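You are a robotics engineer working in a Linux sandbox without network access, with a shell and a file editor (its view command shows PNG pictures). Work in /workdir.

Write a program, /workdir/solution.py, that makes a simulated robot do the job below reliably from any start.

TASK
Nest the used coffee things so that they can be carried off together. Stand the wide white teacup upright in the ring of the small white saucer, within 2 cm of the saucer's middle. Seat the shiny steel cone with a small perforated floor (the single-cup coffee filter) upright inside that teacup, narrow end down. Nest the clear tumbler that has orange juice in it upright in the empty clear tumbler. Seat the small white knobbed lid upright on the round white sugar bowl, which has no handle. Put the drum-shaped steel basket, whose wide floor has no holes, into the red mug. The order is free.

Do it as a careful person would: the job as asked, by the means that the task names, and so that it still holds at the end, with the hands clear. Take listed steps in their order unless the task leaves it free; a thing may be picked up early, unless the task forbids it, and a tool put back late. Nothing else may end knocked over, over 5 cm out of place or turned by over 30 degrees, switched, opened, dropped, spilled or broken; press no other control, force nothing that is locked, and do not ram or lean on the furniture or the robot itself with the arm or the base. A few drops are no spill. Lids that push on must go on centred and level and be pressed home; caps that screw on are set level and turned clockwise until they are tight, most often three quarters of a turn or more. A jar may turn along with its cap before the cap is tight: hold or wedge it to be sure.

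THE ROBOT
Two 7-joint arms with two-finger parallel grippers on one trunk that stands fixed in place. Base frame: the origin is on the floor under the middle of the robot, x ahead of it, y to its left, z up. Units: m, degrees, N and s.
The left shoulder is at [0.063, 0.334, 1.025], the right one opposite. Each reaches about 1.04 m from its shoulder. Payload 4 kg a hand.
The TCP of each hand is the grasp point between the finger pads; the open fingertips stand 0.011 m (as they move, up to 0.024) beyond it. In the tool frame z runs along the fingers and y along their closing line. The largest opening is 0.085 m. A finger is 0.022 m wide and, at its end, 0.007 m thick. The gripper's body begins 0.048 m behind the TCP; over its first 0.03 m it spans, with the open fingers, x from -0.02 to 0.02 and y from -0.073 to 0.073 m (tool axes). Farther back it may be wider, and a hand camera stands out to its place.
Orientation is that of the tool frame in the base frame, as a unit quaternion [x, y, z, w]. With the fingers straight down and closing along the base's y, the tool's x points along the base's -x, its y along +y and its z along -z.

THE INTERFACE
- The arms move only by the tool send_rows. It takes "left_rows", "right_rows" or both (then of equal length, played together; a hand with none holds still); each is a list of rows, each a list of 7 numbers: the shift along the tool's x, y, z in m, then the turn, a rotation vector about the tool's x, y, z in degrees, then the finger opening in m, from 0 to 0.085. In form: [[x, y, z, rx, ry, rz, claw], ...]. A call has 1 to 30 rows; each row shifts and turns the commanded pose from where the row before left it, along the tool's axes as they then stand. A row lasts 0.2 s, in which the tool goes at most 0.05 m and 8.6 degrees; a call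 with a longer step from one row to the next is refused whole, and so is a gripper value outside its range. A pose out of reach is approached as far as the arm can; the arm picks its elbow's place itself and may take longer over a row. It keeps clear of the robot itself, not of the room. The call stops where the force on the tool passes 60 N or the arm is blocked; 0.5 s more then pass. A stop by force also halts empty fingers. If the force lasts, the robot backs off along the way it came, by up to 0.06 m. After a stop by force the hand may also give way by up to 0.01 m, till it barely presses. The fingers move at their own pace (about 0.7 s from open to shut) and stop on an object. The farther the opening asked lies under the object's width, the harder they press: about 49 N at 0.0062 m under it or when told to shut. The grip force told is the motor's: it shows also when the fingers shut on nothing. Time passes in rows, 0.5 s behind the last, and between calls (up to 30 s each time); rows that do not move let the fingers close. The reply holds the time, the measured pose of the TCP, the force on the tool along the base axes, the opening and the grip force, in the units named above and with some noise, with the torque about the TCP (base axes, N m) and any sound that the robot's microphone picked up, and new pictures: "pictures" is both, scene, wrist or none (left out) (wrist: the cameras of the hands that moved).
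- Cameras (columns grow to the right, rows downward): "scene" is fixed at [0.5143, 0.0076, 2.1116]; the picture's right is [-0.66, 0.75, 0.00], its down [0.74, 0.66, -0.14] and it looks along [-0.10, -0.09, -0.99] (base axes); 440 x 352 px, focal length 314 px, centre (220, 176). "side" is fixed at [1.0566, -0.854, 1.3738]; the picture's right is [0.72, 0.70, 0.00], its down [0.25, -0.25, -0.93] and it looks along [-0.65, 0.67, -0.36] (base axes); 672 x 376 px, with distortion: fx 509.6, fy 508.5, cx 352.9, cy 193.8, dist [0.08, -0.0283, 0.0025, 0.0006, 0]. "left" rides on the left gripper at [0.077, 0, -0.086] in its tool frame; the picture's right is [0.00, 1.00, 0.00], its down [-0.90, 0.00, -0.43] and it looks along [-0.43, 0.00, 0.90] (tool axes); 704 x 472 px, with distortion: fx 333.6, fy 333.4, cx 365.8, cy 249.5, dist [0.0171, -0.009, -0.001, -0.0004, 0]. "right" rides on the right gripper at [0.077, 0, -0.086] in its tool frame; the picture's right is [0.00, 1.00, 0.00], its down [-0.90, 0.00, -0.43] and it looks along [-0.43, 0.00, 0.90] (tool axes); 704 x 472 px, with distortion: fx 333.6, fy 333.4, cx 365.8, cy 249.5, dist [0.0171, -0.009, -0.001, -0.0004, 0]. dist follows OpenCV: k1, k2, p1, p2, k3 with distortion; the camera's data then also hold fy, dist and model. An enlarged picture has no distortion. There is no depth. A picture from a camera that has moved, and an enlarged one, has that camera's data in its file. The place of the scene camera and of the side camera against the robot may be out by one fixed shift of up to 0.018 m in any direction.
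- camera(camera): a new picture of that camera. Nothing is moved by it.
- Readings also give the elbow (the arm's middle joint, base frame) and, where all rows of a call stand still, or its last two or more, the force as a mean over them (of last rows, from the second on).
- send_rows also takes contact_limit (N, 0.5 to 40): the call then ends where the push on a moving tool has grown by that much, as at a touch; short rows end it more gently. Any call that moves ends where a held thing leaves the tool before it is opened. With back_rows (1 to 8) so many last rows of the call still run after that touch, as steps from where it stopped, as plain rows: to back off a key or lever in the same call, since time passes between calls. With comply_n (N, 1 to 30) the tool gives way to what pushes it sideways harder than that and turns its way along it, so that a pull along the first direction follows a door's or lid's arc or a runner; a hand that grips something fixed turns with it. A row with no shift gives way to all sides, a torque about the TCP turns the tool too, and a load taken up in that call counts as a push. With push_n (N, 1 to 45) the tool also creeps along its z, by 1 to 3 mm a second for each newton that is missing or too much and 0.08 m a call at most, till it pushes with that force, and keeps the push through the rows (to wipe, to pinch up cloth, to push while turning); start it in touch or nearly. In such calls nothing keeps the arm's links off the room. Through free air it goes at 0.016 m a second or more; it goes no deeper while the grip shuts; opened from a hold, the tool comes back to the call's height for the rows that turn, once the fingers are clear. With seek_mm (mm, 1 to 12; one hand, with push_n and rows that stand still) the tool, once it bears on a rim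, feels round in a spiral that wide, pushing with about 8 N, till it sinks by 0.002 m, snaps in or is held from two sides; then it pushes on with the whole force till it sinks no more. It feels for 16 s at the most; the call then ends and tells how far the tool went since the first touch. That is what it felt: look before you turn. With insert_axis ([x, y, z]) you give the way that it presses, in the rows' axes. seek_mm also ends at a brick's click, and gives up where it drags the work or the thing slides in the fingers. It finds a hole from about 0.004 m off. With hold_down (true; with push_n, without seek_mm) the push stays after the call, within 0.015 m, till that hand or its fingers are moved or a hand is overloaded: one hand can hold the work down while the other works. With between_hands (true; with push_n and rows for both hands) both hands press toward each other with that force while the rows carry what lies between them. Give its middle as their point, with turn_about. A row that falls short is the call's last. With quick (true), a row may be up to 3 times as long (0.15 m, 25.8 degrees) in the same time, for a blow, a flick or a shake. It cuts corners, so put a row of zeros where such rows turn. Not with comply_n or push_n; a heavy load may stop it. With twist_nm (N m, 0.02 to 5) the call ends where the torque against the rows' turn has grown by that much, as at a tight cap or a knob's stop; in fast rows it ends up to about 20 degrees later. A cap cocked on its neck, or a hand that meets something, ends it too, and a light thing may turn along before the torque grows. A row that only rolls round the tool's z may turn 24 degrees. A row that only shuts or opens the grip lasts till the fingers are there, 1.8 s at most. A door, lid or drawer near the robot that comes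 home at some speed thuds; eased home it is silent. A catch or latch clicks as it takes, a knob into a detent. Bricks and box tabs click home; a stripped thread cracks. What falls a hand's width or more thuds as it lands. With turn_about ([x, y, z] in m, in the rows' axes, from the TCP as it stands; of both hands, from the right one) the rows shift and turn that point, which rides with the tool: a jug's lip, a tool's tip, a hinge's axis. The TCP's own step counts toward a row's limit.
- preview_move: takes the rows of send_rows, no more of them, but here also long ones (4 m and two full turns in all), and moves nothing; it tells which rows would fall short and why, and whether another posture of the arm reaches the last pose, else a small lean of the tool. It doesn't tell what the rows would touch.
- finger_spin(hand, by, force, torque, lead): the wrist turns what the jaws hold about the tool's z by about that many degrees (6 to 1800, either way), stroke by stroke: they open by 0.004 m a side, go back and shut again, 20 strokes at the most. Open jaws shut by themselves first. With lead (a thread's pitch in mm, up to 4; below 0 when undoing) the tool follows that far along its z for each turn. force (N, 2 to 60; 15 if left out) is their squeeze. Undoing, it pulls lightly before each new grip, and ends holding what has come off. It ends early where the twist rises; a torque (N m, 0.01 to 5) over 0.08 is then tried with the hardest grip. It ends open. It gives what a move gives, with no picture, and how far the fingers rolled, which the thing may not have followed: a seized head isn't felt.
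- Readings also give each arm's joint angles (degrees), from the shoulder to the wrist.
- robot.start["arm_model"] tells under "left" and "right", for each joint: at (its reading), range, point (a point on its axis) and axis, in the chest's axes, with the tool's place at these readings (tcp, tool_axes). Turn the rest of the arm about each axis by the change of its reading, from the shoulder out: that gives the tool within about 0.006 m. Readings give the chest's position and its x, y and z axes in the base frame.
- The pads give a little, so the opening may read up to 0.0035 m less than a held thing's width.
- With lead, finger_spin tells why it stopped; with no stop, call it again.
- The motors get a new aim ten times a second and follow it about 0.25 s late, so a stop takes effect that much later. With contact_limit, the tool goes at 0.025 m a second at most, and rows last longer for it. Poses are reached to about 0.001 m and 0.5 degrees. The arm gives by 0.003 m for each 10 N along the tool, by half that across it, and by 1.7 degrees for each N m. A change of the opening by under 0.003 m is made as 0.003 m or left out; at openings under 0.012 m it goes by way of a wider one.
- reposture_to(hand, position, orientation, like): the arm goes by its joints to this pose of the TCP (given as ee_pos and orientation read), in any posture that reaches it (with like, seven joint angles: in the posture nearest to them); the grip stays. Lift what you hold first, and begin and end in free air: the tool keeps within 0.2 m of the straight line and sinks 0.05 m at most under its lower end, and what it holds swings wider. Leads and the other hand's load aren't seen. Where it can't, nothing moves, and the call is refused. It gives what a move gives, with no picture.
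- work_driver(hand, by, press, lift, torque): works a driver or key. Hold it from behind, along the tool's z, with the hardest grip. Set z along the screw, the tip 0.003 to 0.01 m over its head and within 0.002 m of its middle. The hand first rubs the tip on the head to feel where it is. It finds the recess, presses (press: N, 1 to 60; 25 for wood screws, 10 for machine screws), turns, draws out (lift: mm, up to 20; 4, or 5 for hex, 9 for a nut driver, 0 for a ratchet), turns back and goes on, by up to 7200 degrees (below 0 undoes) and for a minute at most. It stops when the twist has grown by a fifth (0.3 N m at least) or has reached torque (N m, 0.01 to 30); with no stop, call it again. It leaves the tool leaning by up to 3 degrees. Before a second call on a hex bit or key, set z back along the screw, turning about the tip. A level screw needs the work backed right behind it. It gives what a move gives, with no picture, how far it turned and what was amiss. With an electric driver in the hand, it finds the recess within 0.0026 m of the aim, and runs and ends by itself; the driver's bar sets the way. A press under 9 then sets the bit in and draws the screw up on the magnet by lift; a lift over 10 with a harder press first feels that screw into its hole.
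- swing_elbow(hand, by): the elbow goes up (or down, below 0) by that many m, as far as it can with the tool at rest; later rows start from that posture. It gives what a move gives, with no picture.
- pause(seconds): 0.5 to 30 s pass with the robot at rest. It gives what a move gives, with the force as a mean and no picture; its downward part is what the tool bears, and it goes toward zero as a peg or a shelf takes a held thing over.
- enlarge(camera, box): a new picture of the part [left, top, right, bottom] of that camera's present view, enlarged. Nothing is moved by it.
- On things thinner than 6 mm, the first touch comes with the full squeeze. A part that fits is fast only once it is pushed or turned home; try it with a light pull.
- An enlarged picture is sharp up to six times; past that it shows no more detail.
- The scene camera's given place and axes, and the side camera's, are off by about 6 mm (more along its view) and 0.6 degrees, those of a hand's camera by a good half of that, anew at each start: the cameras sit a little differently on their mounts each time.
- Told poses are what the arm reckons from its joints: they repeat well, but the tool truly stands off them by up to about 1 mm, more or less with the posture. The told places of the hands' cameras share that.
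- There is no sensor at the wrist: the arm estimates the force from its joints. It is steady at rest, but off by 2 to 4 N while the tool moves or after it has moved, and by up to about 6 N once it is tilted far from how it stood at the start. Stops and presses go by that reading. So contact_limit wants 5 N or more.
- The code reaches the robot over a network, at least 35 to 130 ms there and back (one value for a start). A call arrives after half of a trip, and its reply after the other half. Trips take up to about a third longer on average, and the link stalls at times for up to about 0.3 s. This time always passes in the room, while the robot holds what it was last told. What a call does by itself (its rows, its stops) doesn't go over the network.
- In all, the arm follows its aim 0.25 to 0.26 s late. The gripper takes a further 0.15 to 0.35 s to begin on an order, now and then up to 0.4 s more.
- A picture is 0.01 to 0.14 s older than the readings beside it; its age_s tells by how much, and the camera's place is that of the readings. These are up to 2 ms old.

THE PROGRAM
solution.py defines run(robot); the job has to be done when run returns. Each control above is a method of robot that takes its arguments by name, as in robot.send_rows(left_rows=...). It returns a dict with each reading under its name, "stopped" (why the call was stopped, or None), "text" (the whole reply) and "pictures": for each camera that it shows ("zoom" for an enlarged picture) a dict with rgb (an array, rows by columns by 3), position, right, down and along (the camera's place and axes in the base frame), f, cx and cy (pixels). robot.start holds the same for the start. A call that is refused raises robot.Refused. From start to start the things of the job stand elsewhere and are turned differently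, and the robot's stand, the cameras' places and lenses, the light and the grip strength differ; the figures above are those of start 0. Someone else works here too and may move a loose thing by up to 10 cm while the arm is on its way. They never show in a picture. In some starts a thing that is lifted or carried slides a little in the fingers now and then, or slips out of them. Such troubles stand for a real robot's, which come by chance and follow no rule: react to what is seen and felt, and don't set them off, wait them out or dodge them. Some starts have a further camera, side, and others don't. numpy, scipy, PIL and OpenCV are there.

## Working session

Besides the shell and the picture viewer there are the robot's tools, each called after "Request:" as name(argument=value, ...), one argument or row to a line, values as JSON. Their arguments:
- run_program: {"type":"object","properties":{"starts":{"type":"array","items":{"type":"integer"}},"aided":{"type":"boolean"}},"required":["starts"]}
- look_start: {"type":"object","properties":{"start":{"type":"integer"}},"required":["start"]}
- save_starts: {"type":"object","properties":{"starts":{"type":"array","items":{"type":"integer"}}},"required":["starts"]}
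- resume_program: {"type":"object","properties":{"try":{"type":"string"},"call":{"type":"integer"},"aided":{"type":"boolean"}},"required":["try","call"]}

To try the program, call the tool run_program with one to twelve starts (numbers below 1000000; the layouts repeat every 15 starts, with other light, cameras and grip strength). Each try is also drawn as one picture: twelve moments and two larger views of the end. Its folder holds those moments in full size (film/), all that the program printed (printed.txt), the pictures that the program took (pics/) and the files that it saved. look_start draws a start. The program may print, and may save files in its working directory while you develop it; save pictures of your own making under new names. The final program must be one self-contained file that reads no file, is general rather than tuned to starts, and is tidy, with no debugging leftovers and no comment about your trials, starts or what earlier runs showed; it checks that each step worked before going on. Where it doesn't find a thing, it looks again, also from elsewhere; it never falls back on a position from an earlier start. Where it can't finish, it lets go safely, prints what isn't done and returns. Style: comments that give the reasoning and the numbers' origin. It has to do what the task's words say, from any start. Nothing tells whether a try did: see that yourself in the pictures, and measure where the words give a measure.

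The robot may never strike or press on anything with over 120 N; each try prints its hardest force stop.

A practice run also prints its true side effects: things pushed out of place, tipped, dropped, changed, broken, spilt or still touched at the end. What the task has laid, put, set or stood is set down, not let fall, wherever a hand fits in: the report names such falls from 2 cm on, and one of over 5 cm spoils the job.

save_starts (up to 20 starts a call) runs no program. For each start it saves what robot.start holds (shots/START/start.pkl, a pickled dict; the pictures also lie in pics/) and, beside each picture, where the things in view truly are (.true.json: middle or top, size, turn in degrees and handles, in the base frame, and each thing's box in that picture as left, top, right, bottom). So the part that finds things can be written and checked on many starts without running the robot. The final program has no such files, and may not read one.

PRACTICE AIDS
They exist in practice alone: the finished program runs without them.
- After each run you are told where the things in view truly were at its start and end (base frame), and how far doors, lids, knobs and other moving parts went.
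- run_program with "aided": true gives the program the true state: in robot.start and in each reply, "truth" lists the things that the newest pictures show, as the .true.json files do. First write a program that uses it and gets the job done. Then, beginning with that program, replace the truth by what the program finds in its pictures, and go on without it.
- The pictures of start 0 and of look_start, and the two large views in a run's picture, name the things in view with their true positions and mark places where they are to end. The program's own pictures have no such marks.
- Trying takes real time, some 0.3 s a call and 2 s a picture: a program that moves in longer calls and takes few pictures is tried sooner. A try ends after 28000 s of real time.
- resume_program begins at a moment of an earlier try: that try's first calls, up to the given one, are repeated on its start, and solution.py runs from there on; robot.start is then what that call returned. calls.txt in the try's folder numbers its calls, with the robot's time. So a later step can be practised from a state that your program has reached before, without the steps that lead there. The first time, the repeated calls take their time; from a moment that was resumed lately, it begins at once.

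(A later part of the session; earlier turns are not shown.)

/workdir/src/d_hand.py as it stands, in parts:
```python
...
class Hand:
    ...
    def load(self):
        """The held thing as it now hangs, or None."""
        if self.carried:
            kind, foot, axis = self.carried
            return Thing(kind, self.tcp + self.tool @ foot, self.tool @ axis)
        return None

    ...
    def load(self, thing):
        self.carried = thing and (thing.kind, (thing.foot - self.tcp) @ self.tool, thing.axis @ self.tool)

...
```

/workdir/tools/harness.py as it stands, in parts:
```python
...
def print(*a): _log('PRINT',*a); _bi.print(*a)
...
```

```bash
cd /workdir; cut -c1-230 runs/010_start30/log.txt | grep -v "move<travel\|move<take\|fingers<" | head -150
```

```text
[30 49.7] search saucer [0.6447, 0.2536, 0.9096] None err [-0.3, 0.6, 0.1]
[30 49.7] search teacup [0.4846, 0.4117, 0.9096] 270 err [-0.4, 0.7, -0.2]
[30 49.7] search bowl [0.6339, 0.0491, 0.9096] None err [-0.1, 0.1, 0.1]
[30 49.7] search lid [0.4807, -0.0258, 0.9096] None err [-0.3, 0.2, -0.4]
[30 49.7] search mug [0.5675, -0.5711, 0.9096] None err [-0.4, 0.2, 0.1]
[30 49.7] search juice [0.5546, -0.194, 0.9096] None err [-0.4, -0.0, -0.4]
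[30 49.7] search glass [0.4805, -0.4422, 0.9096] None err [-0.5, -0.2, -0.4]
[30 49.7] search cone [0.4795, 0.1994, 0.9096] None err [-0.5, 0.4, -0.4]
[30 49.7] search drum [0.6427, -0.087, 0.9096] None err [-0.3, -0.0, -0.7]
[30 49.7] PLAN cone left 0 1 210 270
[33 80.8] fit still_there cone v[16] score 0.58 moved [0.5, -0.1, 0.0] tilt 0.0 | err [-0.1, 0.3, -0.4] true tilt 0
[35 82.8] fit still_there cone v[17] score 0.48 moved [-0.4, -0.1, 0.0] tilt 0.0 | err [-0.4, 0.2, -0.4] true tilt 0
[37 85.9]   l feel<take n=7 p=[0.4799, 0.199, 0.9466] gap=0.0199 gf=0.1 F=[-1.0, -0.6, 0.1]  
[40 89.0] fit check_load cone v[18] score 0.41 moved [-0.2, 0.6, 1.7] tilt 2.6 | err [-0.9, 0.6, 0.8] true tilt 0
[43 93.6] fit check_load cone v[19] score 0.28 moved [0.4, -0.4, -1.4] tilt 1.8 | err [0.2, -0.5, -2.4] true tilt 0
[43 93.6] fit still_there teacup v[19] score 0.71 moved [0.7, -0.1, 0.0] tilt 0.0 | err [0.3, 0.6, -0.2] true tilt 0
[45 96.1]   l move<put n=1 p=[0.4853, 0.411, 1.0167] gap=0.0372 gf=0.0 F=[0.1, -0.4, -0.2]   *cone [0.485, 0.411, 0.994] tilt 0 foot 0.981
[46 96.1] fit check_load cone v[20] score 0.29 moved [0.6, -1.2, -2.4] tilt 2.3 | err [0.6, -1.5, -3.3] true tilt 0
[47 97.3]   l move<put n=1 p=[0.4862, 0.4126, 1.0134] gap=0.0372 gf=0.1 F=[0.0, -0.1, -0.4]   *cone [0.486, 0.412, 0.991] tilt 0 foot 0.977
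[48 101.1]   l feel<put n=16 p=[0.4846, 0.4115, 0.9551] gap=0.0372 gf=0.0 F=[-1.2, 0.1, 4.5]   *cone [0.484, 0.411, 0.932] tilt 1 foot 0.919
[50 104.4]   l move<let_go n=4 p=[0.4847, 0.4111, 0.9836] gap=0.0199 gf=0.1 F=[-0.8, -1.5, 0.1]  
[51 105.6]   l move<let_go n=2 p=[0.4848, 0.4115, 1.0427] gap=0.0199 gf=0.0 F=[-0.8, -0.2, 0.2]  
[54 106.8] fit inspect cone v[21, 22] score 0.68 moved [-1.0, 0.6, 0.1] tilt 1.6 | err [0.3, 1.2, -0.3] true tilt 0
[54 106.8] PLAN teacup left 0 1 195 180
[56 110.0] fit still_there teacup v[23] score 0.82 moved [-0.6, -0.5, 0.0] tilt 0.0 | err [-0.3, 0.1, -0.2] true tilt 0
[58 111.4] fit still_there teacup v[24] score 0.72 moved [0.1, -0.3, 0.0] tilt 0.0 | err [-0.2, -0.1, -0.2] true tilt 0
[60 114.7]   l feel<take n=7 p=[0.4729, 0.4527, 0.9776] gap=0.0199 gf=0.1 F=[-0.9, -0.5, 0.5]  
[63 118.2] fit check_load teacup v[25] score 0.64 moved [-2.1, 1.2, 0.4] tilt 0.8 | err [0.1, 0.3, 0.5] true tilt 0
[66 121.6] fit check_load teacup v[26] score 0.62 moved [-1.9, 1.5, 0.4] tilt 0.9 | err [-1.1, -0.5, 0.5] true tilt 0
[66 121.6] fit still_there saucer v[26] score 0.61 moved [0.3, 0.0, 0.0] tilt 0.0 | err [-0.0, 0.6, 0.1] true tilt 0
[68 124.0]   l move<put n=1 p=[0.6451, 0.2973, 1.0078] gap=0.0048 gf=35.1 F=[0.5, -1.1, -1.8]   *teacup [0.645, 0.255, 0.97] tilt 1 foot 0.938 *cone [0.643, 0.256, 0.959] tilt 1 foot 0.946
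[69 124.0] fit check_load teacup v[27] score 0.64 moved [-2.1, 1.5, 0.3] tilt 0.6 | err [-1.3, 0.0, 0.5] true tilt 1
[70 125.3]   l move<put n=1 p=[0.6434, 0.297, 1.0054] gap=0.0048 gf=35.1 F=[-0.1, -0.2, -1.6]   *teacup [0.643, 0.255, 0.968] tilt 1 foot 0.935 *cone [0.642, 0.256, 0.957] tilt 1 foot 0.943
[71 128.7]   l feel<put n=14 p=[0.645, 0.2978, 0.9844] gap=0.0048 gf=36.0 F=[0.7, -0.9, 0.7] STOP stopped in row 14 (left hand): the force on the tool changed by as much as was asked; the commanded pose now lies on the row's line,
[73 131.8]   l move<let_go n=3 p=[0.6446, 0.2976, 1.015] gap=0.0199 gf=0.0 F=[0.7, -0.4, -0.2]  
[74 132.8]   l move<let_go n=2 p=[0.6446, 0.2967, 1.075] gap=0.0199 gf=0.1 F=[-0.3, -1.5, 0.3]  
[77 134.1] fit inspect teacup v[28, 29] score 0.84 moved [-0.6, 0.1, -0.0] tilt 2.9 | err [-0.3, -1.7, -0.2] true tilt 0
[77 134.1] PLAN lid left 10 1 150 150
[79 136.5] fit still_there lid v[30] score 0.82 moved [-0.1, 0.2, 0.0] tilt 0.0 | err [-0.3, 0.4, -0.4] true tilt 0
[81 137.8] fit still_there lid v[31] score 0.58 moved [-0.6, -0.3, 0.0] tilt 0.0 | err [-1.0, 0.0, -0.4] true tilt 0
[83 140.9]   l feel<take n=7 p=[0.4778, -0.0254, 0.9544] gap=0.04 gf=0.0 F=[0.2, 0.0, -0.2]  
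[86 144.2] fit check_load lid v[32] score 0.70 moved [0.5, -1.1, -0.3] tilt 2.9 | err [-0.6, 0.1, -0.4] true tilt 0
[89 147.7] fit check_load lid v[33] score 0.66 moved [0.4, -0.7, -0.2] tilt 2.7 | err [-0.6, -0.4, -1.1] true tilt 0
[89 147.7] fit still_there bowl v[33] score 0.63 moved [0.5, -0.4, 0.0] tilt 0.0 | err [0.5, -0.3, 0.1] true tilt 0
[91 150.2]   l move<put n=1 p=[0.6325, 0.0497, 1.0281] gap=0.0196 gf=37.3 F=[0.3, -0.2, -0.2]   *lid [0.635, 0.048, 1.002] tilt 0 foot 0.984
[92 150.2] fit check_load lid v[34] score 0.57 moved [-0.5, -0.1, 1.4] tilt 1.2 | err [-0.8, 1.2, 0.7] true tilt 0
[93 151.3]   l move<put n=1 p=[0.6319, 0.0484, 1.0245] gap=0.0196 gf=38.2 F=[-0.3, 0.5, -0.6]   *lid [0.635, 0.047, 0.998] tilt 0 foot 0.98
[94 153.3]   l feel<put n=10 p=[0.6326, 0.0488, 1.019] gap=0.0196 gf=37.9 F=[-0.6, -0.2, 2.8] STOP stopped in row 7 (left hand): the force on the tool changed by as much as was asked; the commanded pose now lies on the row's line,
[96 156.4]   l move<let_go n=4 p=[0.6329, 0.0491, 1.0489] gap=0.04 gf=0.0 F=[0.0, 0.0, -1.0]  
[97 157.4]   l move<let_go n=2 p=[0.6326, 0.0491, 1.1088] gap=0.04 gf=0.0 F=[0.2, -0.6, -0.3]  
[100 158.8] fit inspect lid v[35, 36] score 0.76 moved [-0.6, 0.1, 4.1] tilt 4.1 | err [-1.1, 0.7, -0.2] true tilt 6
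[100 158.8] PLAN drum right 0 1 225 195
[104 167.4] fit still_there drum v[37] score 0.52 moved [0.5, 0.7, 0.0] tilt 0.0 | err [0.2, 0.6, -0.7] true tilt 0
[106 168.6] fit still_there drum v[38] score 0.44 moved [-3.8, -1.9, 0.0] tilt 0.0 | err [-3.6, -1.3, -0.7] true tilt 0
[108 171.7]   r feel<take n=7 p=[0.6394, -0.0878, 0.9387] gap=0.0199 gf=0.0 F=[0.5, -0.8, 0.8]  
[111 175.0] fit check_load drum v[39] score 0.53 moved [2.8, 1.7, 2.4] tilt 3.4 | err [-0.1, 0.2, 1.7] true tilt 1
[114 181.5] fit check_load drum v[40] score 0.55 moved [0.0, -0.3, 0.7] tilt 3.2 | err [0.7, -0.5, 2.5] true tilt 2
[114 181.5] fit still_there mug v[40] score 0.76 moved [0.1, -0.2, 0.0] tilt 0.0 | err [-0.3, -0.1, 0.1] true tilt 0
[116 183.9]   r move<put n=1 p=[0.5645, -0.5712, 1.0395] gap=0.0372 gf=0.0 F=[0.7, -1.0, -0.6]   *drum [0.567, -0.571, 1.023] tilt 3 foot 1.009
[117 183.9] fit check_load drum v[41] score 0.55 moved [-0.2, -0.7, -0.2] tilt 2.0 | err [0.8, -0.6, 1.0] true tilt 3
[118 185.0]   r move<put n=1 p=[0.564, -0.5721, 1.037] gap=0.0372 gf=0.2 F=[1.0, 0.3, -1.0]   *drum [0.567, -0.572, 1.02] tilt 3 foot 1.007
[119 188.4]   r feel<put n=12 p=[0.5639, -0.5715, 0.9921] gap=0.0372 gf=0.2 F=[2.2, 1.2, 1.3] STOP stopped in row 12 (right hand): the force on the tool changed by as much as was asked; the commanded pose now lies on the row's lin
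[121 191.7]   r move<let_go n=4 p=[0.5637, -0.5722, 1.0218] gap=0.0199 gf=0.1 F=[0.6, 0.1, -0.8]  
[122 192.7]   r move<let_go n=2 p=[0.5634, -0.5719, 1.0824] gap=0.0199 gf=0.0 F=[0.8, -1.5, -0.6]  
[125 194.7] fit inspect drum v[42, 43] score 0.62 moved [-0.8, 0.8, -10.6] tilt 11.5 | err [1.7, 0.4, 20.4] true tilt 14
[125 194.7] PLAN juice right 0 1 195 180
[127 198.2] fit still_there juice v[44] score 0.64 moved [-0.0, -0.2, 0.0] tilt 0.0 | err [-0.4, -0.2, -0.4] true tilt 0
[129 200.2] fit still_there juice v[45] score 0.53 moved [0.3, -0.2, 0.0] tilt 0.0 | err [-0.1, -0.4, -0.4] true tilt 0
[131 203.2]   r feel<take n=7 p=[0.5554, -0.1949, 0.99] gap=0.0852 gf=0.1 F=[0.6, 1.6, 1.0]  
[134 206.3] fit check_load juice v[46] score 0.52 moved [-0.1, -0.6, 0.5] tilt 0.6 | err [-0.2, -0.8, -0.1] true tilt 0
[137 211.2] fit check_load juice v[47] score 0.39 moved [-4.6, -0.8, -1.3] tilt 3.3 | err [-4.5, -1.0, -1.9] true tilt 1
[137 211.2] fit still_there glass v[47] score 0.52 moved [0.1, -0.0, 0.0] tilt 0.0 | err [-0.4, -0.2, -0.4] true tilt 0
[139 213.7]   r move<put n=1 p=[0.4807, -0.4421, 1.0907] gap=0.078 gf=37.7 F=[-0.2, 0.0, -2.2]   *glass [0.48, -0.442, 1.056] tilt 0 foot 1.01
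[140 213.7] fit check_load juice v[48] score 0.49 moved [-3.0, -1.3, -0.6] tilt 2.2 | err [-2.6, -1.1, -0.7] true tilt 0
[141 214.9]   r move<put n=1 p=[0.4806, -0.4428, 1.0877] gap=0.078 gf=37.5 F=[0.7, 0.1, -1.7]   *glass [0.48, -0.442, 1.053] tilt 1 foot 1.007
[142 218.0]   r feel<put n=15 p=[0.4815, -0.4431, 1.0701] gap=0.078 gf=37.2 F=[0.0, 3.1, -3.1] STOP stopped in row 12 (right hand): the force on the tool changed by as much as was asked; the commanded pose now lies on the row's li
[143 221.4]   r put<transfer n=14 p=[0.4811, -0.4429, 1.0642] gap=0.078 gf=37.6 F=[1.4, 0.6, -0.2]   *glass [0.482, -0.442, 1.03] tilt 1 foot 0.983
[145 224.5]   r move<let_go n=4 p=[0.4812, -0.4423, 1.0929] gap=0.0852 gf=0.2 F=[1.5, 0.5, -0.5]  
[146 225.7]   r move<let_go n=2 p=[0.4804, -0.443, 1.1538] gap=0.0852 gf=0.0 F=[0.7, 1.1, 0.9]  
[149 226.9] fit inspect juice v[49, 50] score 0.72 moved [-1.1, -1.4, -1.3] tilt 1.4 | err [-2.5, -1.5, -1.7] true tilt 1
[150 229.9] END ['cone', 'drum', 'juice', 'lid', 'teacup'] 0.9096294925687173
```

View /workdir/runs/010_start30/film.png

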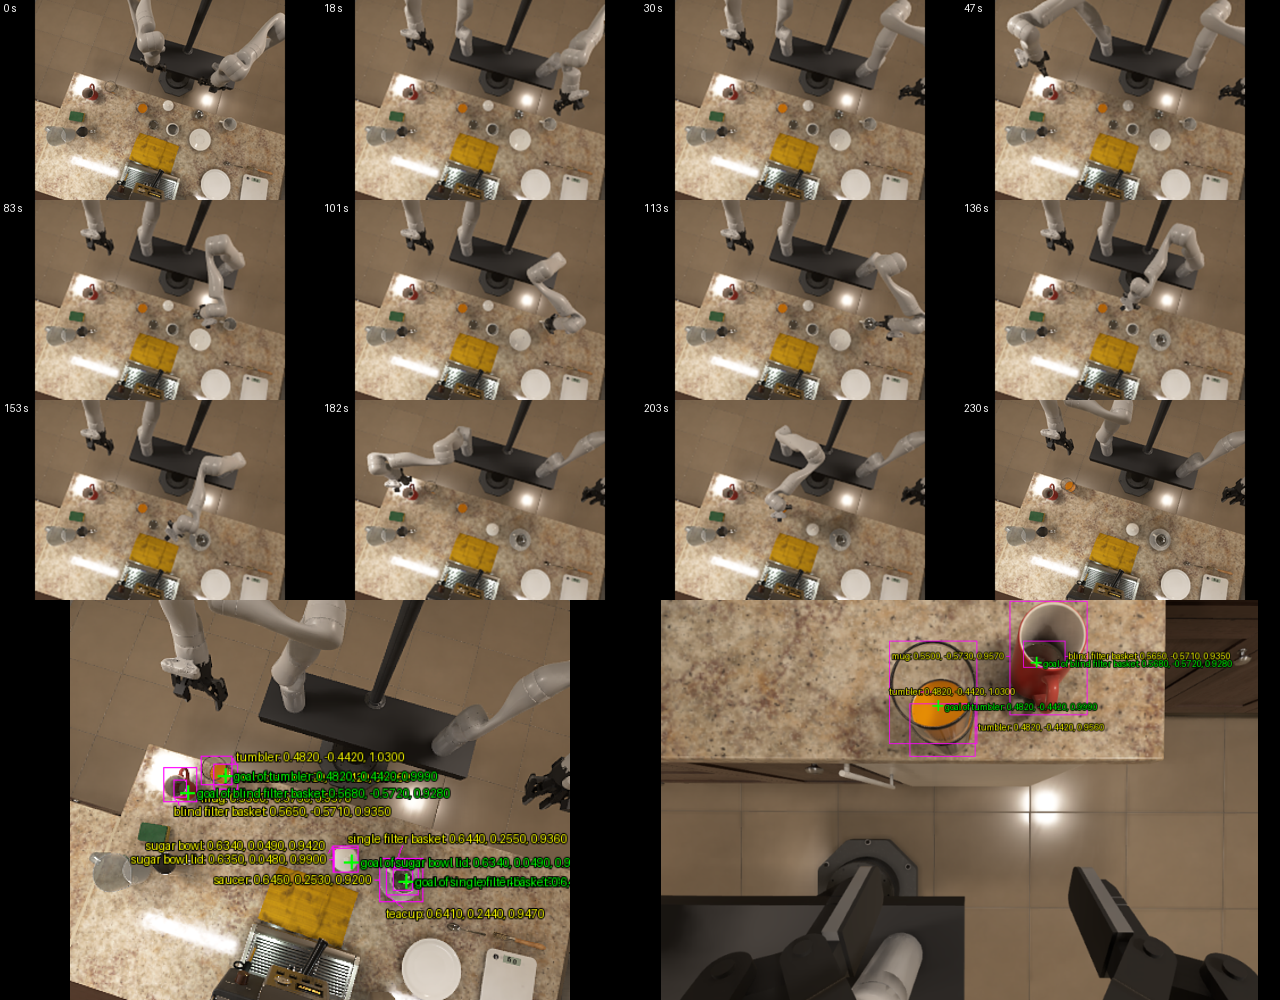

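```bash
cd /workdir; ls runs/010_start30 runs/010_start30/film start0 start0/pics shots/0 shots/0/pics; grep -il goal -r start0 shots/0 runs/010_start30 2>/dev/null | head; python - <<'E'
import json,glob
f=glob.glob('/workdir/shots/0/pics/*scene*.true.json')[0]
j=json.load(open(f)); print(type(j)); 
for t in (j if isinstance(j,list) else j.items()): print(str(t)[:300])
E
```

```text
runs/010_start30:
calls.txt
dev.pkl
film
film.png
log.txt
pics
printed.txt
solution.py

runs/010_start30/film:
00_0s.png
01_18s.png
02_30s.png
03_47s.png
04_83s.png
05_101s.png
06_113s.png
07_136s.png
08_153s.png
09_182s.png
10_203s.png
11_230s.png

shots/0:
pics
start.pkl

shots/0/pics:
000_left.json
000_left.png
000_left.true.json
000_right.json
000_right.png
000_right.true.json
000_scene.json
000_scene.png
000_scene.true.json
000_side.json
000_side.png
000_side.true.json

start0:
pics

start0/pics:
000_left.json
000_left.png
000_right.json
000_right.png
000_scene.json
000_scene.png
000_side.json
000_side.png
runs/010_start30/dev.pkl
runs/010_start30/solution.py
runs/010_start30/pics/108_left.png
<class 'dict'>
('time_s', 0.0)
('things', [{'name': 'teacup', 'centre': [0.485, 0.399, 0.941], 'size': [0.112, 0.086, 0.062], 'yaw': -90.0, 'tilt': 0, 'foot_top_z': [0.91, 0.972], 'handles': [[0.485, 0.346, 0.95]], 'box': [295, 279, 325, 307]}, {'name': 'saucer', 'centre': [0.645, 0.253, 0.92], 'size': [0.15, 0.148, 0.02], 'yaw':
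```

View /workdir/start0/pics/000_side.png

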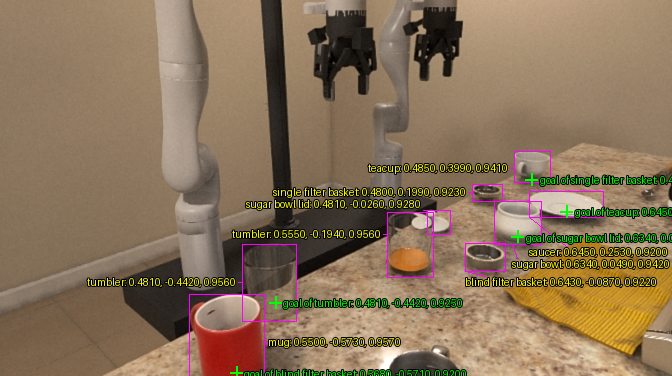

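```bash
cd /workdir; cut -c1-200 runs/010_start31/log.txt | grep -v "move<travel\|move<take\|fingers<\|move<let_go\|search" | sed -e 's/STOP stopped in row \([0-9]*\).*/STOP \1/' | head -130
```

```text
[30 48.0] PLAN cone left 0 1 120 90
[33 80.5] fit still_there cone v[16] score 0.62 moved [0.2, -0.6, 0.0] tilt 0.0 | err [0.5, -1.3, -0.1] true tilt 0
[35 82.5] fit still_there cone v[17] score 0.52 moved [-0.6, 1.3, 0.0] tilt 0.0 | err [-0.0, -0.0, -0.1] true tilt 0
[37 85.5]   l feel<take n=7 p=[0.5565, 0.0388, 0.9472] gap=0.0196 gf=0.1 F=[0.2, 1.1, -0.5]  
[40 88.3] fit check_load cone v[18] score 0.51 moved [-0.0, -0.3, 0.3] tilt 2.7 | err [0.4, -0.8, 0.0] true tilt 0
[43 92.5] fit check_load cone v[19] score 0.41 moved [0.1, 0.2, 1.3] tilt 5.3 | err [0.1, 0.1, 1.8] true tilt 0
[43 92.5] fit still_there teacup v[19] score 0.69 moved [-0.2, 0.5, 0.0] tilt 0.0 | err [0.3, -0.3, 0.1] true tilt 0
[45 94.7]   l move<put n=1 p=[0.4731, 0.1995, 1.0173] gap=0.0376 gf=0.0 F=[0.8, 0.3, 0.0]   *cone [0.473, 0.2, 0.993] tilt 0 foot 0.98
[46 94.7] fit check_load cone v[20] score 0.43 moved [-0.1, 0.2, 1.1] tilt 5.1 | err [0.3, -0.4, 1.2] true tilt 0
[47 95.9]   l move<put n=1 p=[0.4727, 0.2002, 1.014] gap=0.0376 gf=0.0 F=[0.2, -1.2, -0.1]   *cone [0.473, 0.2, 0.99] tilt 0 foot 0.977
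[48 99.5]   l feel<put n=15 p=[0.4735, 0.2006, 0.9544] gap=0.0376 gf=0.1 F=[-0.1, -0.2, 2.1]   *cone [0.473, 0.201, 0.93] tilt 0 foot 0.917
[54 104.7] fit inspect cone v[21, 22] score 0.64 moved [0.5, 0.5, -0.0] tilt 1.4 | err [0.8, 0.2, -0.1] true tilt 0
[54 104.7] PLAN teacup left 0 1 165 165
[56 107.8] fit still_there teacup v[23] score 0.81 moved [-0.1, -0.6, 0.0] tilt 0.0 | err [0.2, -0.8, 0.1] true tilt 0
[58 108.8] fit still_there teacup v[24] score 0.75 moved [-0.3, 0.4, 0.0] tilt 0.0 | err [-0.0, -0.4, 0.1] true tilt 0
[60 111.6]   l feel<take n=7 p=[0.4841, 0.2416, 0.9776] gap=0.0203 gf=0.1 F=[0.1, -1.7, 0.6]  
[63 114.7] fit check_load teacup v[25] score 0.66 moved [0.4, 1.0, -0.0] tilt 0.4 | err [0.2, -0.1, -0.2] true tilt 0
[66 117.2] fit check_load teacup v[26] score 0.65 moved [0.6, 1.0, 0.3] tilt 0.6 | err [0.3, -0.9, -0.4] true tilt 0
[66 117.2] fit still_there saucer v[26] score 0.81 moved [-0.0, -0.1, 0.0] tilt 0.0 | err [0.5, -1.0, 0.4] true tilt 0
[68 119.5]   l move<put n=1 p=[0.6655, 0.2528, 1.0067] gap=0.0043 gf=37.8 F=[-1.0, -1.2, -1.7]   *teacup [0.655, 0.213, 0.97] tilt 0 foot 0.938 *cone [0.655, 0.213, 0.959] tilt 0 foot 0.946
[69 119.5] fit check_load teacup v[27] score 0.67 moved [0.7, 0.7, -0.3] tilt 0.5 | err [0.1, -1.2, -0.2] true tilt 0
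[70 120.5]   l move<put n=1 p=[0.6657, 0.2529, 1.0038] gap=0.0043 gf=38.2 F=[0.0, -1.4, -1.7]   *teacup [0.655, 0.213, 0.967] tilt 0 foot 0.936 *cone [0.655, 0.213, 0.956] tilt 0 foot 0.943
[71 124.0]   l feel<put n=14 p=[0.6651, 0.2525, 0.9837] gap=0.0043 gf=38.2 F=[0.4, -0.8, 0.3] STOP 14
[77 130.1] fit inspect teacup v[28, 29] score 0.89 moved [0.8, -0.1, -0.7] tilt 1.6 | err [0.3, -1.1, -0.6] true tilt 0
[77 130.1] PLAN lid right 10 1 210 210
[80 136.6] fit still_there lid v[30] score 0.76 moved [0.2, -0.3, 0.0] tilt 0.0 | err [0.5, -1.2, -0.1] true tilt 0
[82 137.8] fit still_there lid v[31] score 0.55 moved [-0.1, -0.1, 0.0] tilt 0.0 | err [0.4, -1.4, -0.1] true tilt 0
[84 140.7]   r feel<take n=7 p=[0.5084, -0.0859, 0.954] gap=0.04 gf=0.1 F=[-0.2, 0.0, 1.4]  
[87 143.8] fit check_load lid v[32] score 0.63 moved [-0.6, 0.2, 1.1] tilt 1.3 | err [-0.4, -0.7, 0.9] true tilt 0
[90 147.5] fit check_load lid v[33] score 0.63 moved [0.3, 0.4, -0.8] tilt 3.4 | err [0.3, -0.6, -0.7] true tilt 0
[90 147.5] fit still_there bowl v[33] score 0.62 moved [0.2, -0.1, 0.0] tilt 0.0 | err [0.4, -1.3, 0.4] true tilt 0
[92 150.2]   r move<put n=3 p=[0.6595, -0.0713, 1.0275] gap=0.0193 gf=41.0 F=[-0.2, 0.2, 0.5]   *lid [0.661, -0.069, 1.001] tilt 0 foot 0.983
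[93 150.2] fit check_load lid v[34] score 0.57 moved [-0.9, -0.1, 0.5] tilt 1.4 | err [-0.2, -1.0, 0.8] true tilt 0
[94 151.1]   r move<put n=1 p=[0.6609, -0.0715, 1.0243] gap=0.0193 gf=40.3 F=[-0.3, 0.1, 0.4]   *lid [0.662, -0.07, 0.998] tilt 0 foot 0.98
[95 153.7]   r feel<put n=10 p=[0.6601, -0.0716, 1.0124] gap=0.0193 gf=40.4 F=[-0.5, 0.3, 2.2] STOP 10
[101 159.7] fit inspect lid v[35, 36] score 0.79 moved [-0.0, -0.1, 0.3] tilt 1.3 | err [0.4, -1.3, 0.2] true tilt 0
[101 159.7] PLAN drum right 0 1 90 135
[104 164.5] fit still_there drum v[37] score 0.47 moved [-2.5, 1.5, 0.0] tilt 0.0 | err [-2.5, 0.6, -0.4] true tilt 0
[106 165.6] fit still_there drum v[38] score 0.42 moved [4.6, 2.1, 0.0] tilt 0.0 | err [2.1, 2.7, -0.4] true tilt 0
[108 168.4]   r feel<take n=7 p=[0.67, -0.1768, 0.9391] gap=0.02 gf=0.2 F=[0.1, -0.4, 1.1]  
[111 171.5] fit check_load drum v[39] score 0.51 moved [-0.5, -4.6, 4.6] tilt 0.7 | err [-0.8, -2.1, 4.6] true tilt 1
[114 175.6] fit check_load drum v[40] score 0.57 moved [0.4, 0.0, 0.3] tilt 1.4 | err [1.2, -2.5, 4.4] true tilt 1
[114 175.6] fit still_there mug v[40] score 0.63 moved [-0.5, 0.4, 0.0] tilt 0.0 | err [-0.2, -0.7, 0.4] true tilt 0
[116 177.7]   r move<put n=1 p=[0.6671, -0.328, 1.0378] gap=0.0373 gf=0.0 F=[-1.3, -0.7, -0.1]   *drum [0.669, -0.329, 1.02] tilt 0 foot 1.009
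[117 177.7] fit check_load drum v[41] score 0.55 moved [0.2, -0.3, 0.0] tilt 0.4 | err [1.0, -2.6, 4.8] true tilt 0
[118 178.7]   r move<put n=1 p=[0.6674, -0.3285, 1.0355] gap=0.0373 gf=0.0 F=[-0.9, -0.1, 0.1]   *drum [0.669, -0.329, 1.018] tilt 1 foot 1.006
[119 181.0]   r feel<put n=12 p=[0.6671, -0.3291, 1.0088] gap=0.0373 gf=0.1 F=[-0.2, -1.4, 0.2] STOP 9
[122 185.9]   r move<put_back n=7 p=[0.6682, -0.1725, 0.955] gap=0.0373 gf=0.1 F=[-0.1, -0.5, 0.2]   *drum [0.668, -0.172, 0.938] tilt 9 foot 0.919
[123 188.6]   r feel<put_back n=11 p=[0.6674, -0.1736, 0.9379] gap=0.0376 gf=0.1 F=[0.1, 0.2, 4.6]   *drum [0.667, -0.173, 0.922] tilt 0 foot 0.91
[126 192.9] PRINT Setback: the drum basket did not go into the red mug.
[126 192.9] PLAN drum right 0 1 90 135
[130 196.2] fit still_there drum v[42] score 0.59 moved [-3.0, 2.3, 0.0] tilt 0.3 | err [0.1, -1.5, 2.8] true tilt 0
[132 197.3] fit still_there drum v[43] score 0.54 moved [-0.3, -0.4, 0.0] tilt 0.3 | err [-0.2, -1.9, 2.8] true tilt 0
[134 200.1]   r feel<take n=7 p=[0.6662, -0.1754, 0.9425] gap=0.02 gf=0.1 F=[-0.7, 0.0, 0.5]  
[137 203.0] fit check_load drum v[44] score 0.52 moved [-0.7, -1.8, 1.2] tilt 0.7 | err [-0.6, -3.1, 4.5] true tilt 0
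[140 207.2] fit check_load drum v[45] score 0.59 moved [-0.4, 0.0, -0.8] tilt 1.5 | err [0.1, -1.4, 2.2] true tilt 1
[140 207.2] fit still_there mug v[45] score 0.64 moved [-1.2, 0.4, 0.0] tilt 0.0 | err [-0.2, -0.5, 0.4] true tilt 0
[142 209.4]   r move<put n=1 p=[0.6686, -0.3331, 1.0434] gap=0.0373 gf=0.0 F=[-0.4, 0.3, -1.2]   *drum [0.668, -0.332, 1.022] tilt 1 foot 1.01
[143 209.4] fit check_load drum v[46] score 0.59 moved [-0.4, -0.4, -0.6] tilt 1.1 | err [0.3, -0.9, 2.1] true tilt 1
[144 210.4]   r move<put n=1 p=[0.6685, -0.3311, 1.0398] gap=0.0373 gf=0.0 F=[0.1, -0.5, 0.3]   *drum [0.668, -0.33, 1.019] tilt 0 foot 1.007
[145 214.1]   r feel<put n=12 p=[0.6676, -0.3322, 0.9934] gap=0.0373 gf=0.0 F=[-0.1, -0.3, 0.1]   *drum [0.663, -0.333, 0.972] tilt 14 foot 0.95 *mug [0.666, -0.333, 0.957] tilt 0 foot 0.91
[151 220.2] fit inspect drum v[47, 48] score 0.65 moved [-4.7, -1.5, -11.6] tilt 9.3 | err [0.6, 0.2, 19.6] true tilt 14
[151 220.2] PLAN juice right 0 1 180 165
[153 222.3] fit still_there juice v[49] score 0.64 moved [0.1, 0.1, 0.0] tilt 0.0 | err [0.0, -0.6, -0.1] true tilt 0
[155 223.6] fit still_there juice v[50] score 0.49 moved [-0.2, -0.3, 0.0] tilt 0.0 | err [-0.2, -0.9, -0.1] true tilt 0
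[157 226.4]   r feel<take n=7 p=[0.4765, -0.2311, 0.9893] gap=0.0851 gf=0.1 F=[-0.2, -0.6, 0.2]  
[160 229.3] fit check_load juice v[51] score 0.48 moved [-5.9, -0.4, -2.0] tilt 4.7 | err [-5.1, -0.0, -1.8] true tilt 0
[163 233.9] fit check_load juice v[52] score 0.41 moved [-1.1, -0.6, 0.5] tilt 0.8 | err [-0.7, -0.8, 0.4] true tilt 1
[163 233.9] fit still_there glass v[52] score 0.54 moved [0.3, -0.3, 0.0] tilt 0.0 | err [-0.7, -1.1, -0.1] true tilt 0
[165 236.5]   r move<put n=1 p=[0.585, -0.5559, 1.0902] gap=0.0792 gf=40.1 F=[-0.3, -0.7, -1.8]   *glass [0.585, -0.555, 1.056] tilt 0 foot 1.01
[166 236.5] fit check_load juice v[53] score 0.48 moved [-6.8, 1.5, -3.8] tilt 4.9 | err [-6.9, 0.9, -3.4] true tilt 0
[167 237.7]   r move<put n=2 p=[0.5891, -0.5566, 1.0901] gap=0.0792 gf=40.4 F=[-1.2, -0.1, -1.8]   *glass [0.592, -0.556, 1.056] tilt 5 foot 1.007
[168 240.0]   r feel<put n=15 p=[0.589, -0.5558, 1.0811] gap=0.0792 gf=40.7 F=[-0.8, 0.7, -1.6] STOP 9
[171 246.1]   r move<put_back n=8 p=[0.4801, -0.2323, 1.0136] gap=0.0792 gf=40.4 F=[-1.3, 0.0, -1.9]   *glass [0.482, -0.233, 0.98] tilt 5 foot 0.93
[172 249.4]   r feel<put_back n=12 p=[0.4796, -0.2318, 0.9924] gap=0.0792 gf=40.3 F=[-1.0, 0.1, -1.6] STOP 12
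[175 252.9] PRINT Setback: the tumbler with juice did not go into the empty tumbler.
[175 252.9] PLAN juice right 15 1 180 165
[177 254.3] fit still_there juice v[54] score 0.61 moved [6.5, -3.2, 0.0] tilt 0.4 | err [-2.4, -0.8, -1.7] true tilt 0
[179 255.5] fit still_there juice v[55] score 0.60 moved [1.0, 0.4, 0.0] tilt 0.4 | err [-1.3, -0.4, -1.7] true tilt 0
[181 258.4]   r feel<take n=7 p=[0.4833, -0.2331, 0.9885] gap=0.0851 gf=0.0 F=[-1.2, -0.2, 0.8]  
[184 261.5] fit check_load juice v[56] score 0.57 moved [-0.4, 0.0, 2.8] tilt 2.5 | err [-1.8, -0.7, 1.8] true tilt 0
[187 266.0] fit check_load juice v[57] score 0.67 moved [0.2, 0.3, 4.1] tilt 2.7 | err [-2.2, -0.5, 2.8] true tilt 0
[187 266.0] fit still_there glass v[57] score 0.70 moved [0.3, 0.2, 0.0] tilt 0.0 | err [-0.4, -0.9, -0.1] true tilt 0
[189 268.6]   r move<put n=1 p=[0.5843, -0.5537, 1.0865] gap=0.0785 gf=40.2 F=[-1.4, 0.3, -2.8]   *glass [0.588, -0.554, 1.053] tilt 2 foot 1.006
[190 268.6] fit check_load juice v[58] score 0.62 moved [-0.5, -0.3, -0.4] tilt 0.7 | err [-2.8, -0.8, 2.7] true tilt 2
[191 269.6]   r move<put n=1 p=[0.5843, -0.5544, 1.0831] gap=0.0785 gf=40.9 F=[-1.8, -0.3, -1.7]   *glass [0.588, -0.555, 1.05] tilt 2 foot 1.002
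[192 271.2]   r feel<put n=15 p=[0.5839, -0.5541, 1.0798] gap=0.0785 gf=40.3 F=[-1.5, 0.7, -1.3] STOP 5
[195 277.1]   r move<put_back n=8 p=[0.4829, -0.2323, 1.0042] gap=0.0785 gf=40.3 F=[-0.6, -0.2, -1.5]   *glass [0.486, -0.233, 0.972] tilt 3 foot 0.924
[196 279.7]   r feel<put_back n=12 p=[0.4834, -0.2332, 0.99] gap=0.0785 gf=40.4 F=[-1.6, 0.9, -1.7] STOP 10
[199 283.5] PRINT Setback: the tumbler with juice did not go into the empty tumbler.
[199 283.5] PLAN juice right 15 1 180 165
[201 284.7] fit still_there juice v[59] score 0.54 moved [2.3, -2.4, -0.0] tilt 0.1 | err [-0.9, -1.4, 3.6] true tilt 0
[203 285.8] fit still_there juice v[60] score 0.47 moved [1.0, -0.4, 0.0] tilt 0.1 | err [0.0, -1.8, 3.6] true tilt 0
[205 288.6]   r feel<take n=7 p=[0.4882, -0.2367, 0.9942] gap=0.0851 gf=0.1 F=[-1.3, -0.4, 2.3]  
[208 291.7] fit check_load juice v[61] score 0.68 moved [-3.0, 0.5, -4.0] tilt 3.0 | err [-2.9, -0.3, -0.6] true tilt 0
[211 296.3] fit check_load juice v[62] score 0.69 moved [-0.1, -0.6, 0.1] tilt 2.7 | err [-2.3, 0.1, 0.1] true tilt 0
[211 296.3] fit still_there glass v[62] score 0.71 moved [-0.1, -0.0, 0.0] tilt 0.0 | err [-0.5, -0.9, -0.1] true tilt 0
[213 299.6]   r move<put n=1 p=[0.5869, -0.5554, 1.0945] gap=0.0788 gf=40.7 F=[-1.6, 0.0, -2.3]   *glass [0.589, -0.556, 1.056] tilt 3 foot 1.007
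[214 299.6] fit check_load juice v[63] score 0.64 moved [-0.9, -0.3, -0.5] tilt 1.0 | err [-4.0, -0.7, -1.1] true tilt 3
[215 300.6]   r move<put n=1 p=[0.5864, -0.5547, 1.0924] gap=0.0788 gf=40.9 F=[-1.2, -0.7, -1.2]   *glass [0.588, -0.555, 1.053] tilt 3 foot 1.005
[216 302.5]   r feel<put n=15 p=[0.5863, -0.5554, 1.0859] gap=0.0788 gf=40.8 F=[-1.6, 1.2, -1.0] STOP 7
[219 309.5]   r move<put_back n=7 p=[0.4888, -0.2382, 1.0191] gap=0.0788 gf=40.4 F=[-1.4, 0.1, -2.2]   *glass [0.49, -0.238, 0.98] tilt 3 foot 0.932
[220 312.7]   r feel<put_back n=13 p=[0.4892, -0.2365, 0.9962] gap=0.0788 gf=40.4 F=[-1.0, 0.9, 1.1]   *glass [0.491, -0.237, 0.958] tilt 3 foot 0.909
[223 316.5] PRINT Setback: the tumbler with juice did not go into the empty tumbler.
[223 316.5] PLAN juice right 0 1 180 165
[225 317.9] fit still_there juice v[64] score 0.66 moved [4.7, -2.1, 0.0] tilt 0.2 | err [-0.1, -0.3, 1.0] true tilt 0
[227 319.0] fit still_there juice v[65] score 0.58 moved [-0.1, 0.4, 0.0] tilt 0.2 | err [-0.3, 0.1, 1.0] true tilt 0
[229 321.8]   r feel<take n=7 p=[0.4932, -0.2382, 0.9909] gap=0.0851 gf=0.1 F=[0.3, -0.4, 0.5]  
[232 324.9] fit check_load juice v[66] score 0.50 moved [-1.5, -0.5, -1.3] tilt 1.8 | err [-1.4, -0.7, -0.3] true tilt 0
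[235 329.7] fit check_load juice v[67] score 0.38 moved [-3.9, 0.2, -2.1] tilt 3.7 | err [-4.8, 0.1, -1.4] true tilt 0
[235 329.7] fit still_there glass v[67] score 0.55 moved [-0.0, -0.2, 0.0] tilt 0.0 | err [-0.5, -1.2, -0.1] true tilt 0
[237 332.1]   r move<put n=1 p=[0.5857, -0.5554, 1.091] gap=0.0792 gf=40.3 F=[-0.5, 0.7, -2.9]   *glass [0.586, -0.555, 1.056] tilt 0 foot 1.009
[238 332.1] fit check_load juice v[68] score 0.43 moved [-0.2, -1.0, -0.4] tilt 0.8 | err [-0.8, -1.4, 0.5] true tilt 0
[239 333.1]   r move<put n=1 p=[0.5859, -0.5555, 1.0862] gap=0.0792 gf=41.0 F=[-1.0, -0.7, -2.5]   *glass [0.586, -0.555, 1.051] tilt 0 foot 1.005
[240 336.5]   r feel<put n=15 p=[0.5857, -0.5545, 1.0652] gap=0.0792 gf=40.9 F=[-0.5, 0.2, -1.9] STOP 14
[241 339.9]   r put<transfer n=14 p=[0.585, -0.5551, 1.0653] gap=0.0792 gf=40.5 F=[-1.2, 1.0, 2.7]  
[247 345.0] fit inspect juice v[69, 70] score 0.75 moved [-0.4, -0.6, -1.7] tilt 0.8 | err [0.1, -0.8, -1.8] true tilt 0
[248 347.1] END ['cone', 'drum', 'juice', 'lid', 'teacup'] 0.9099336870356527
```

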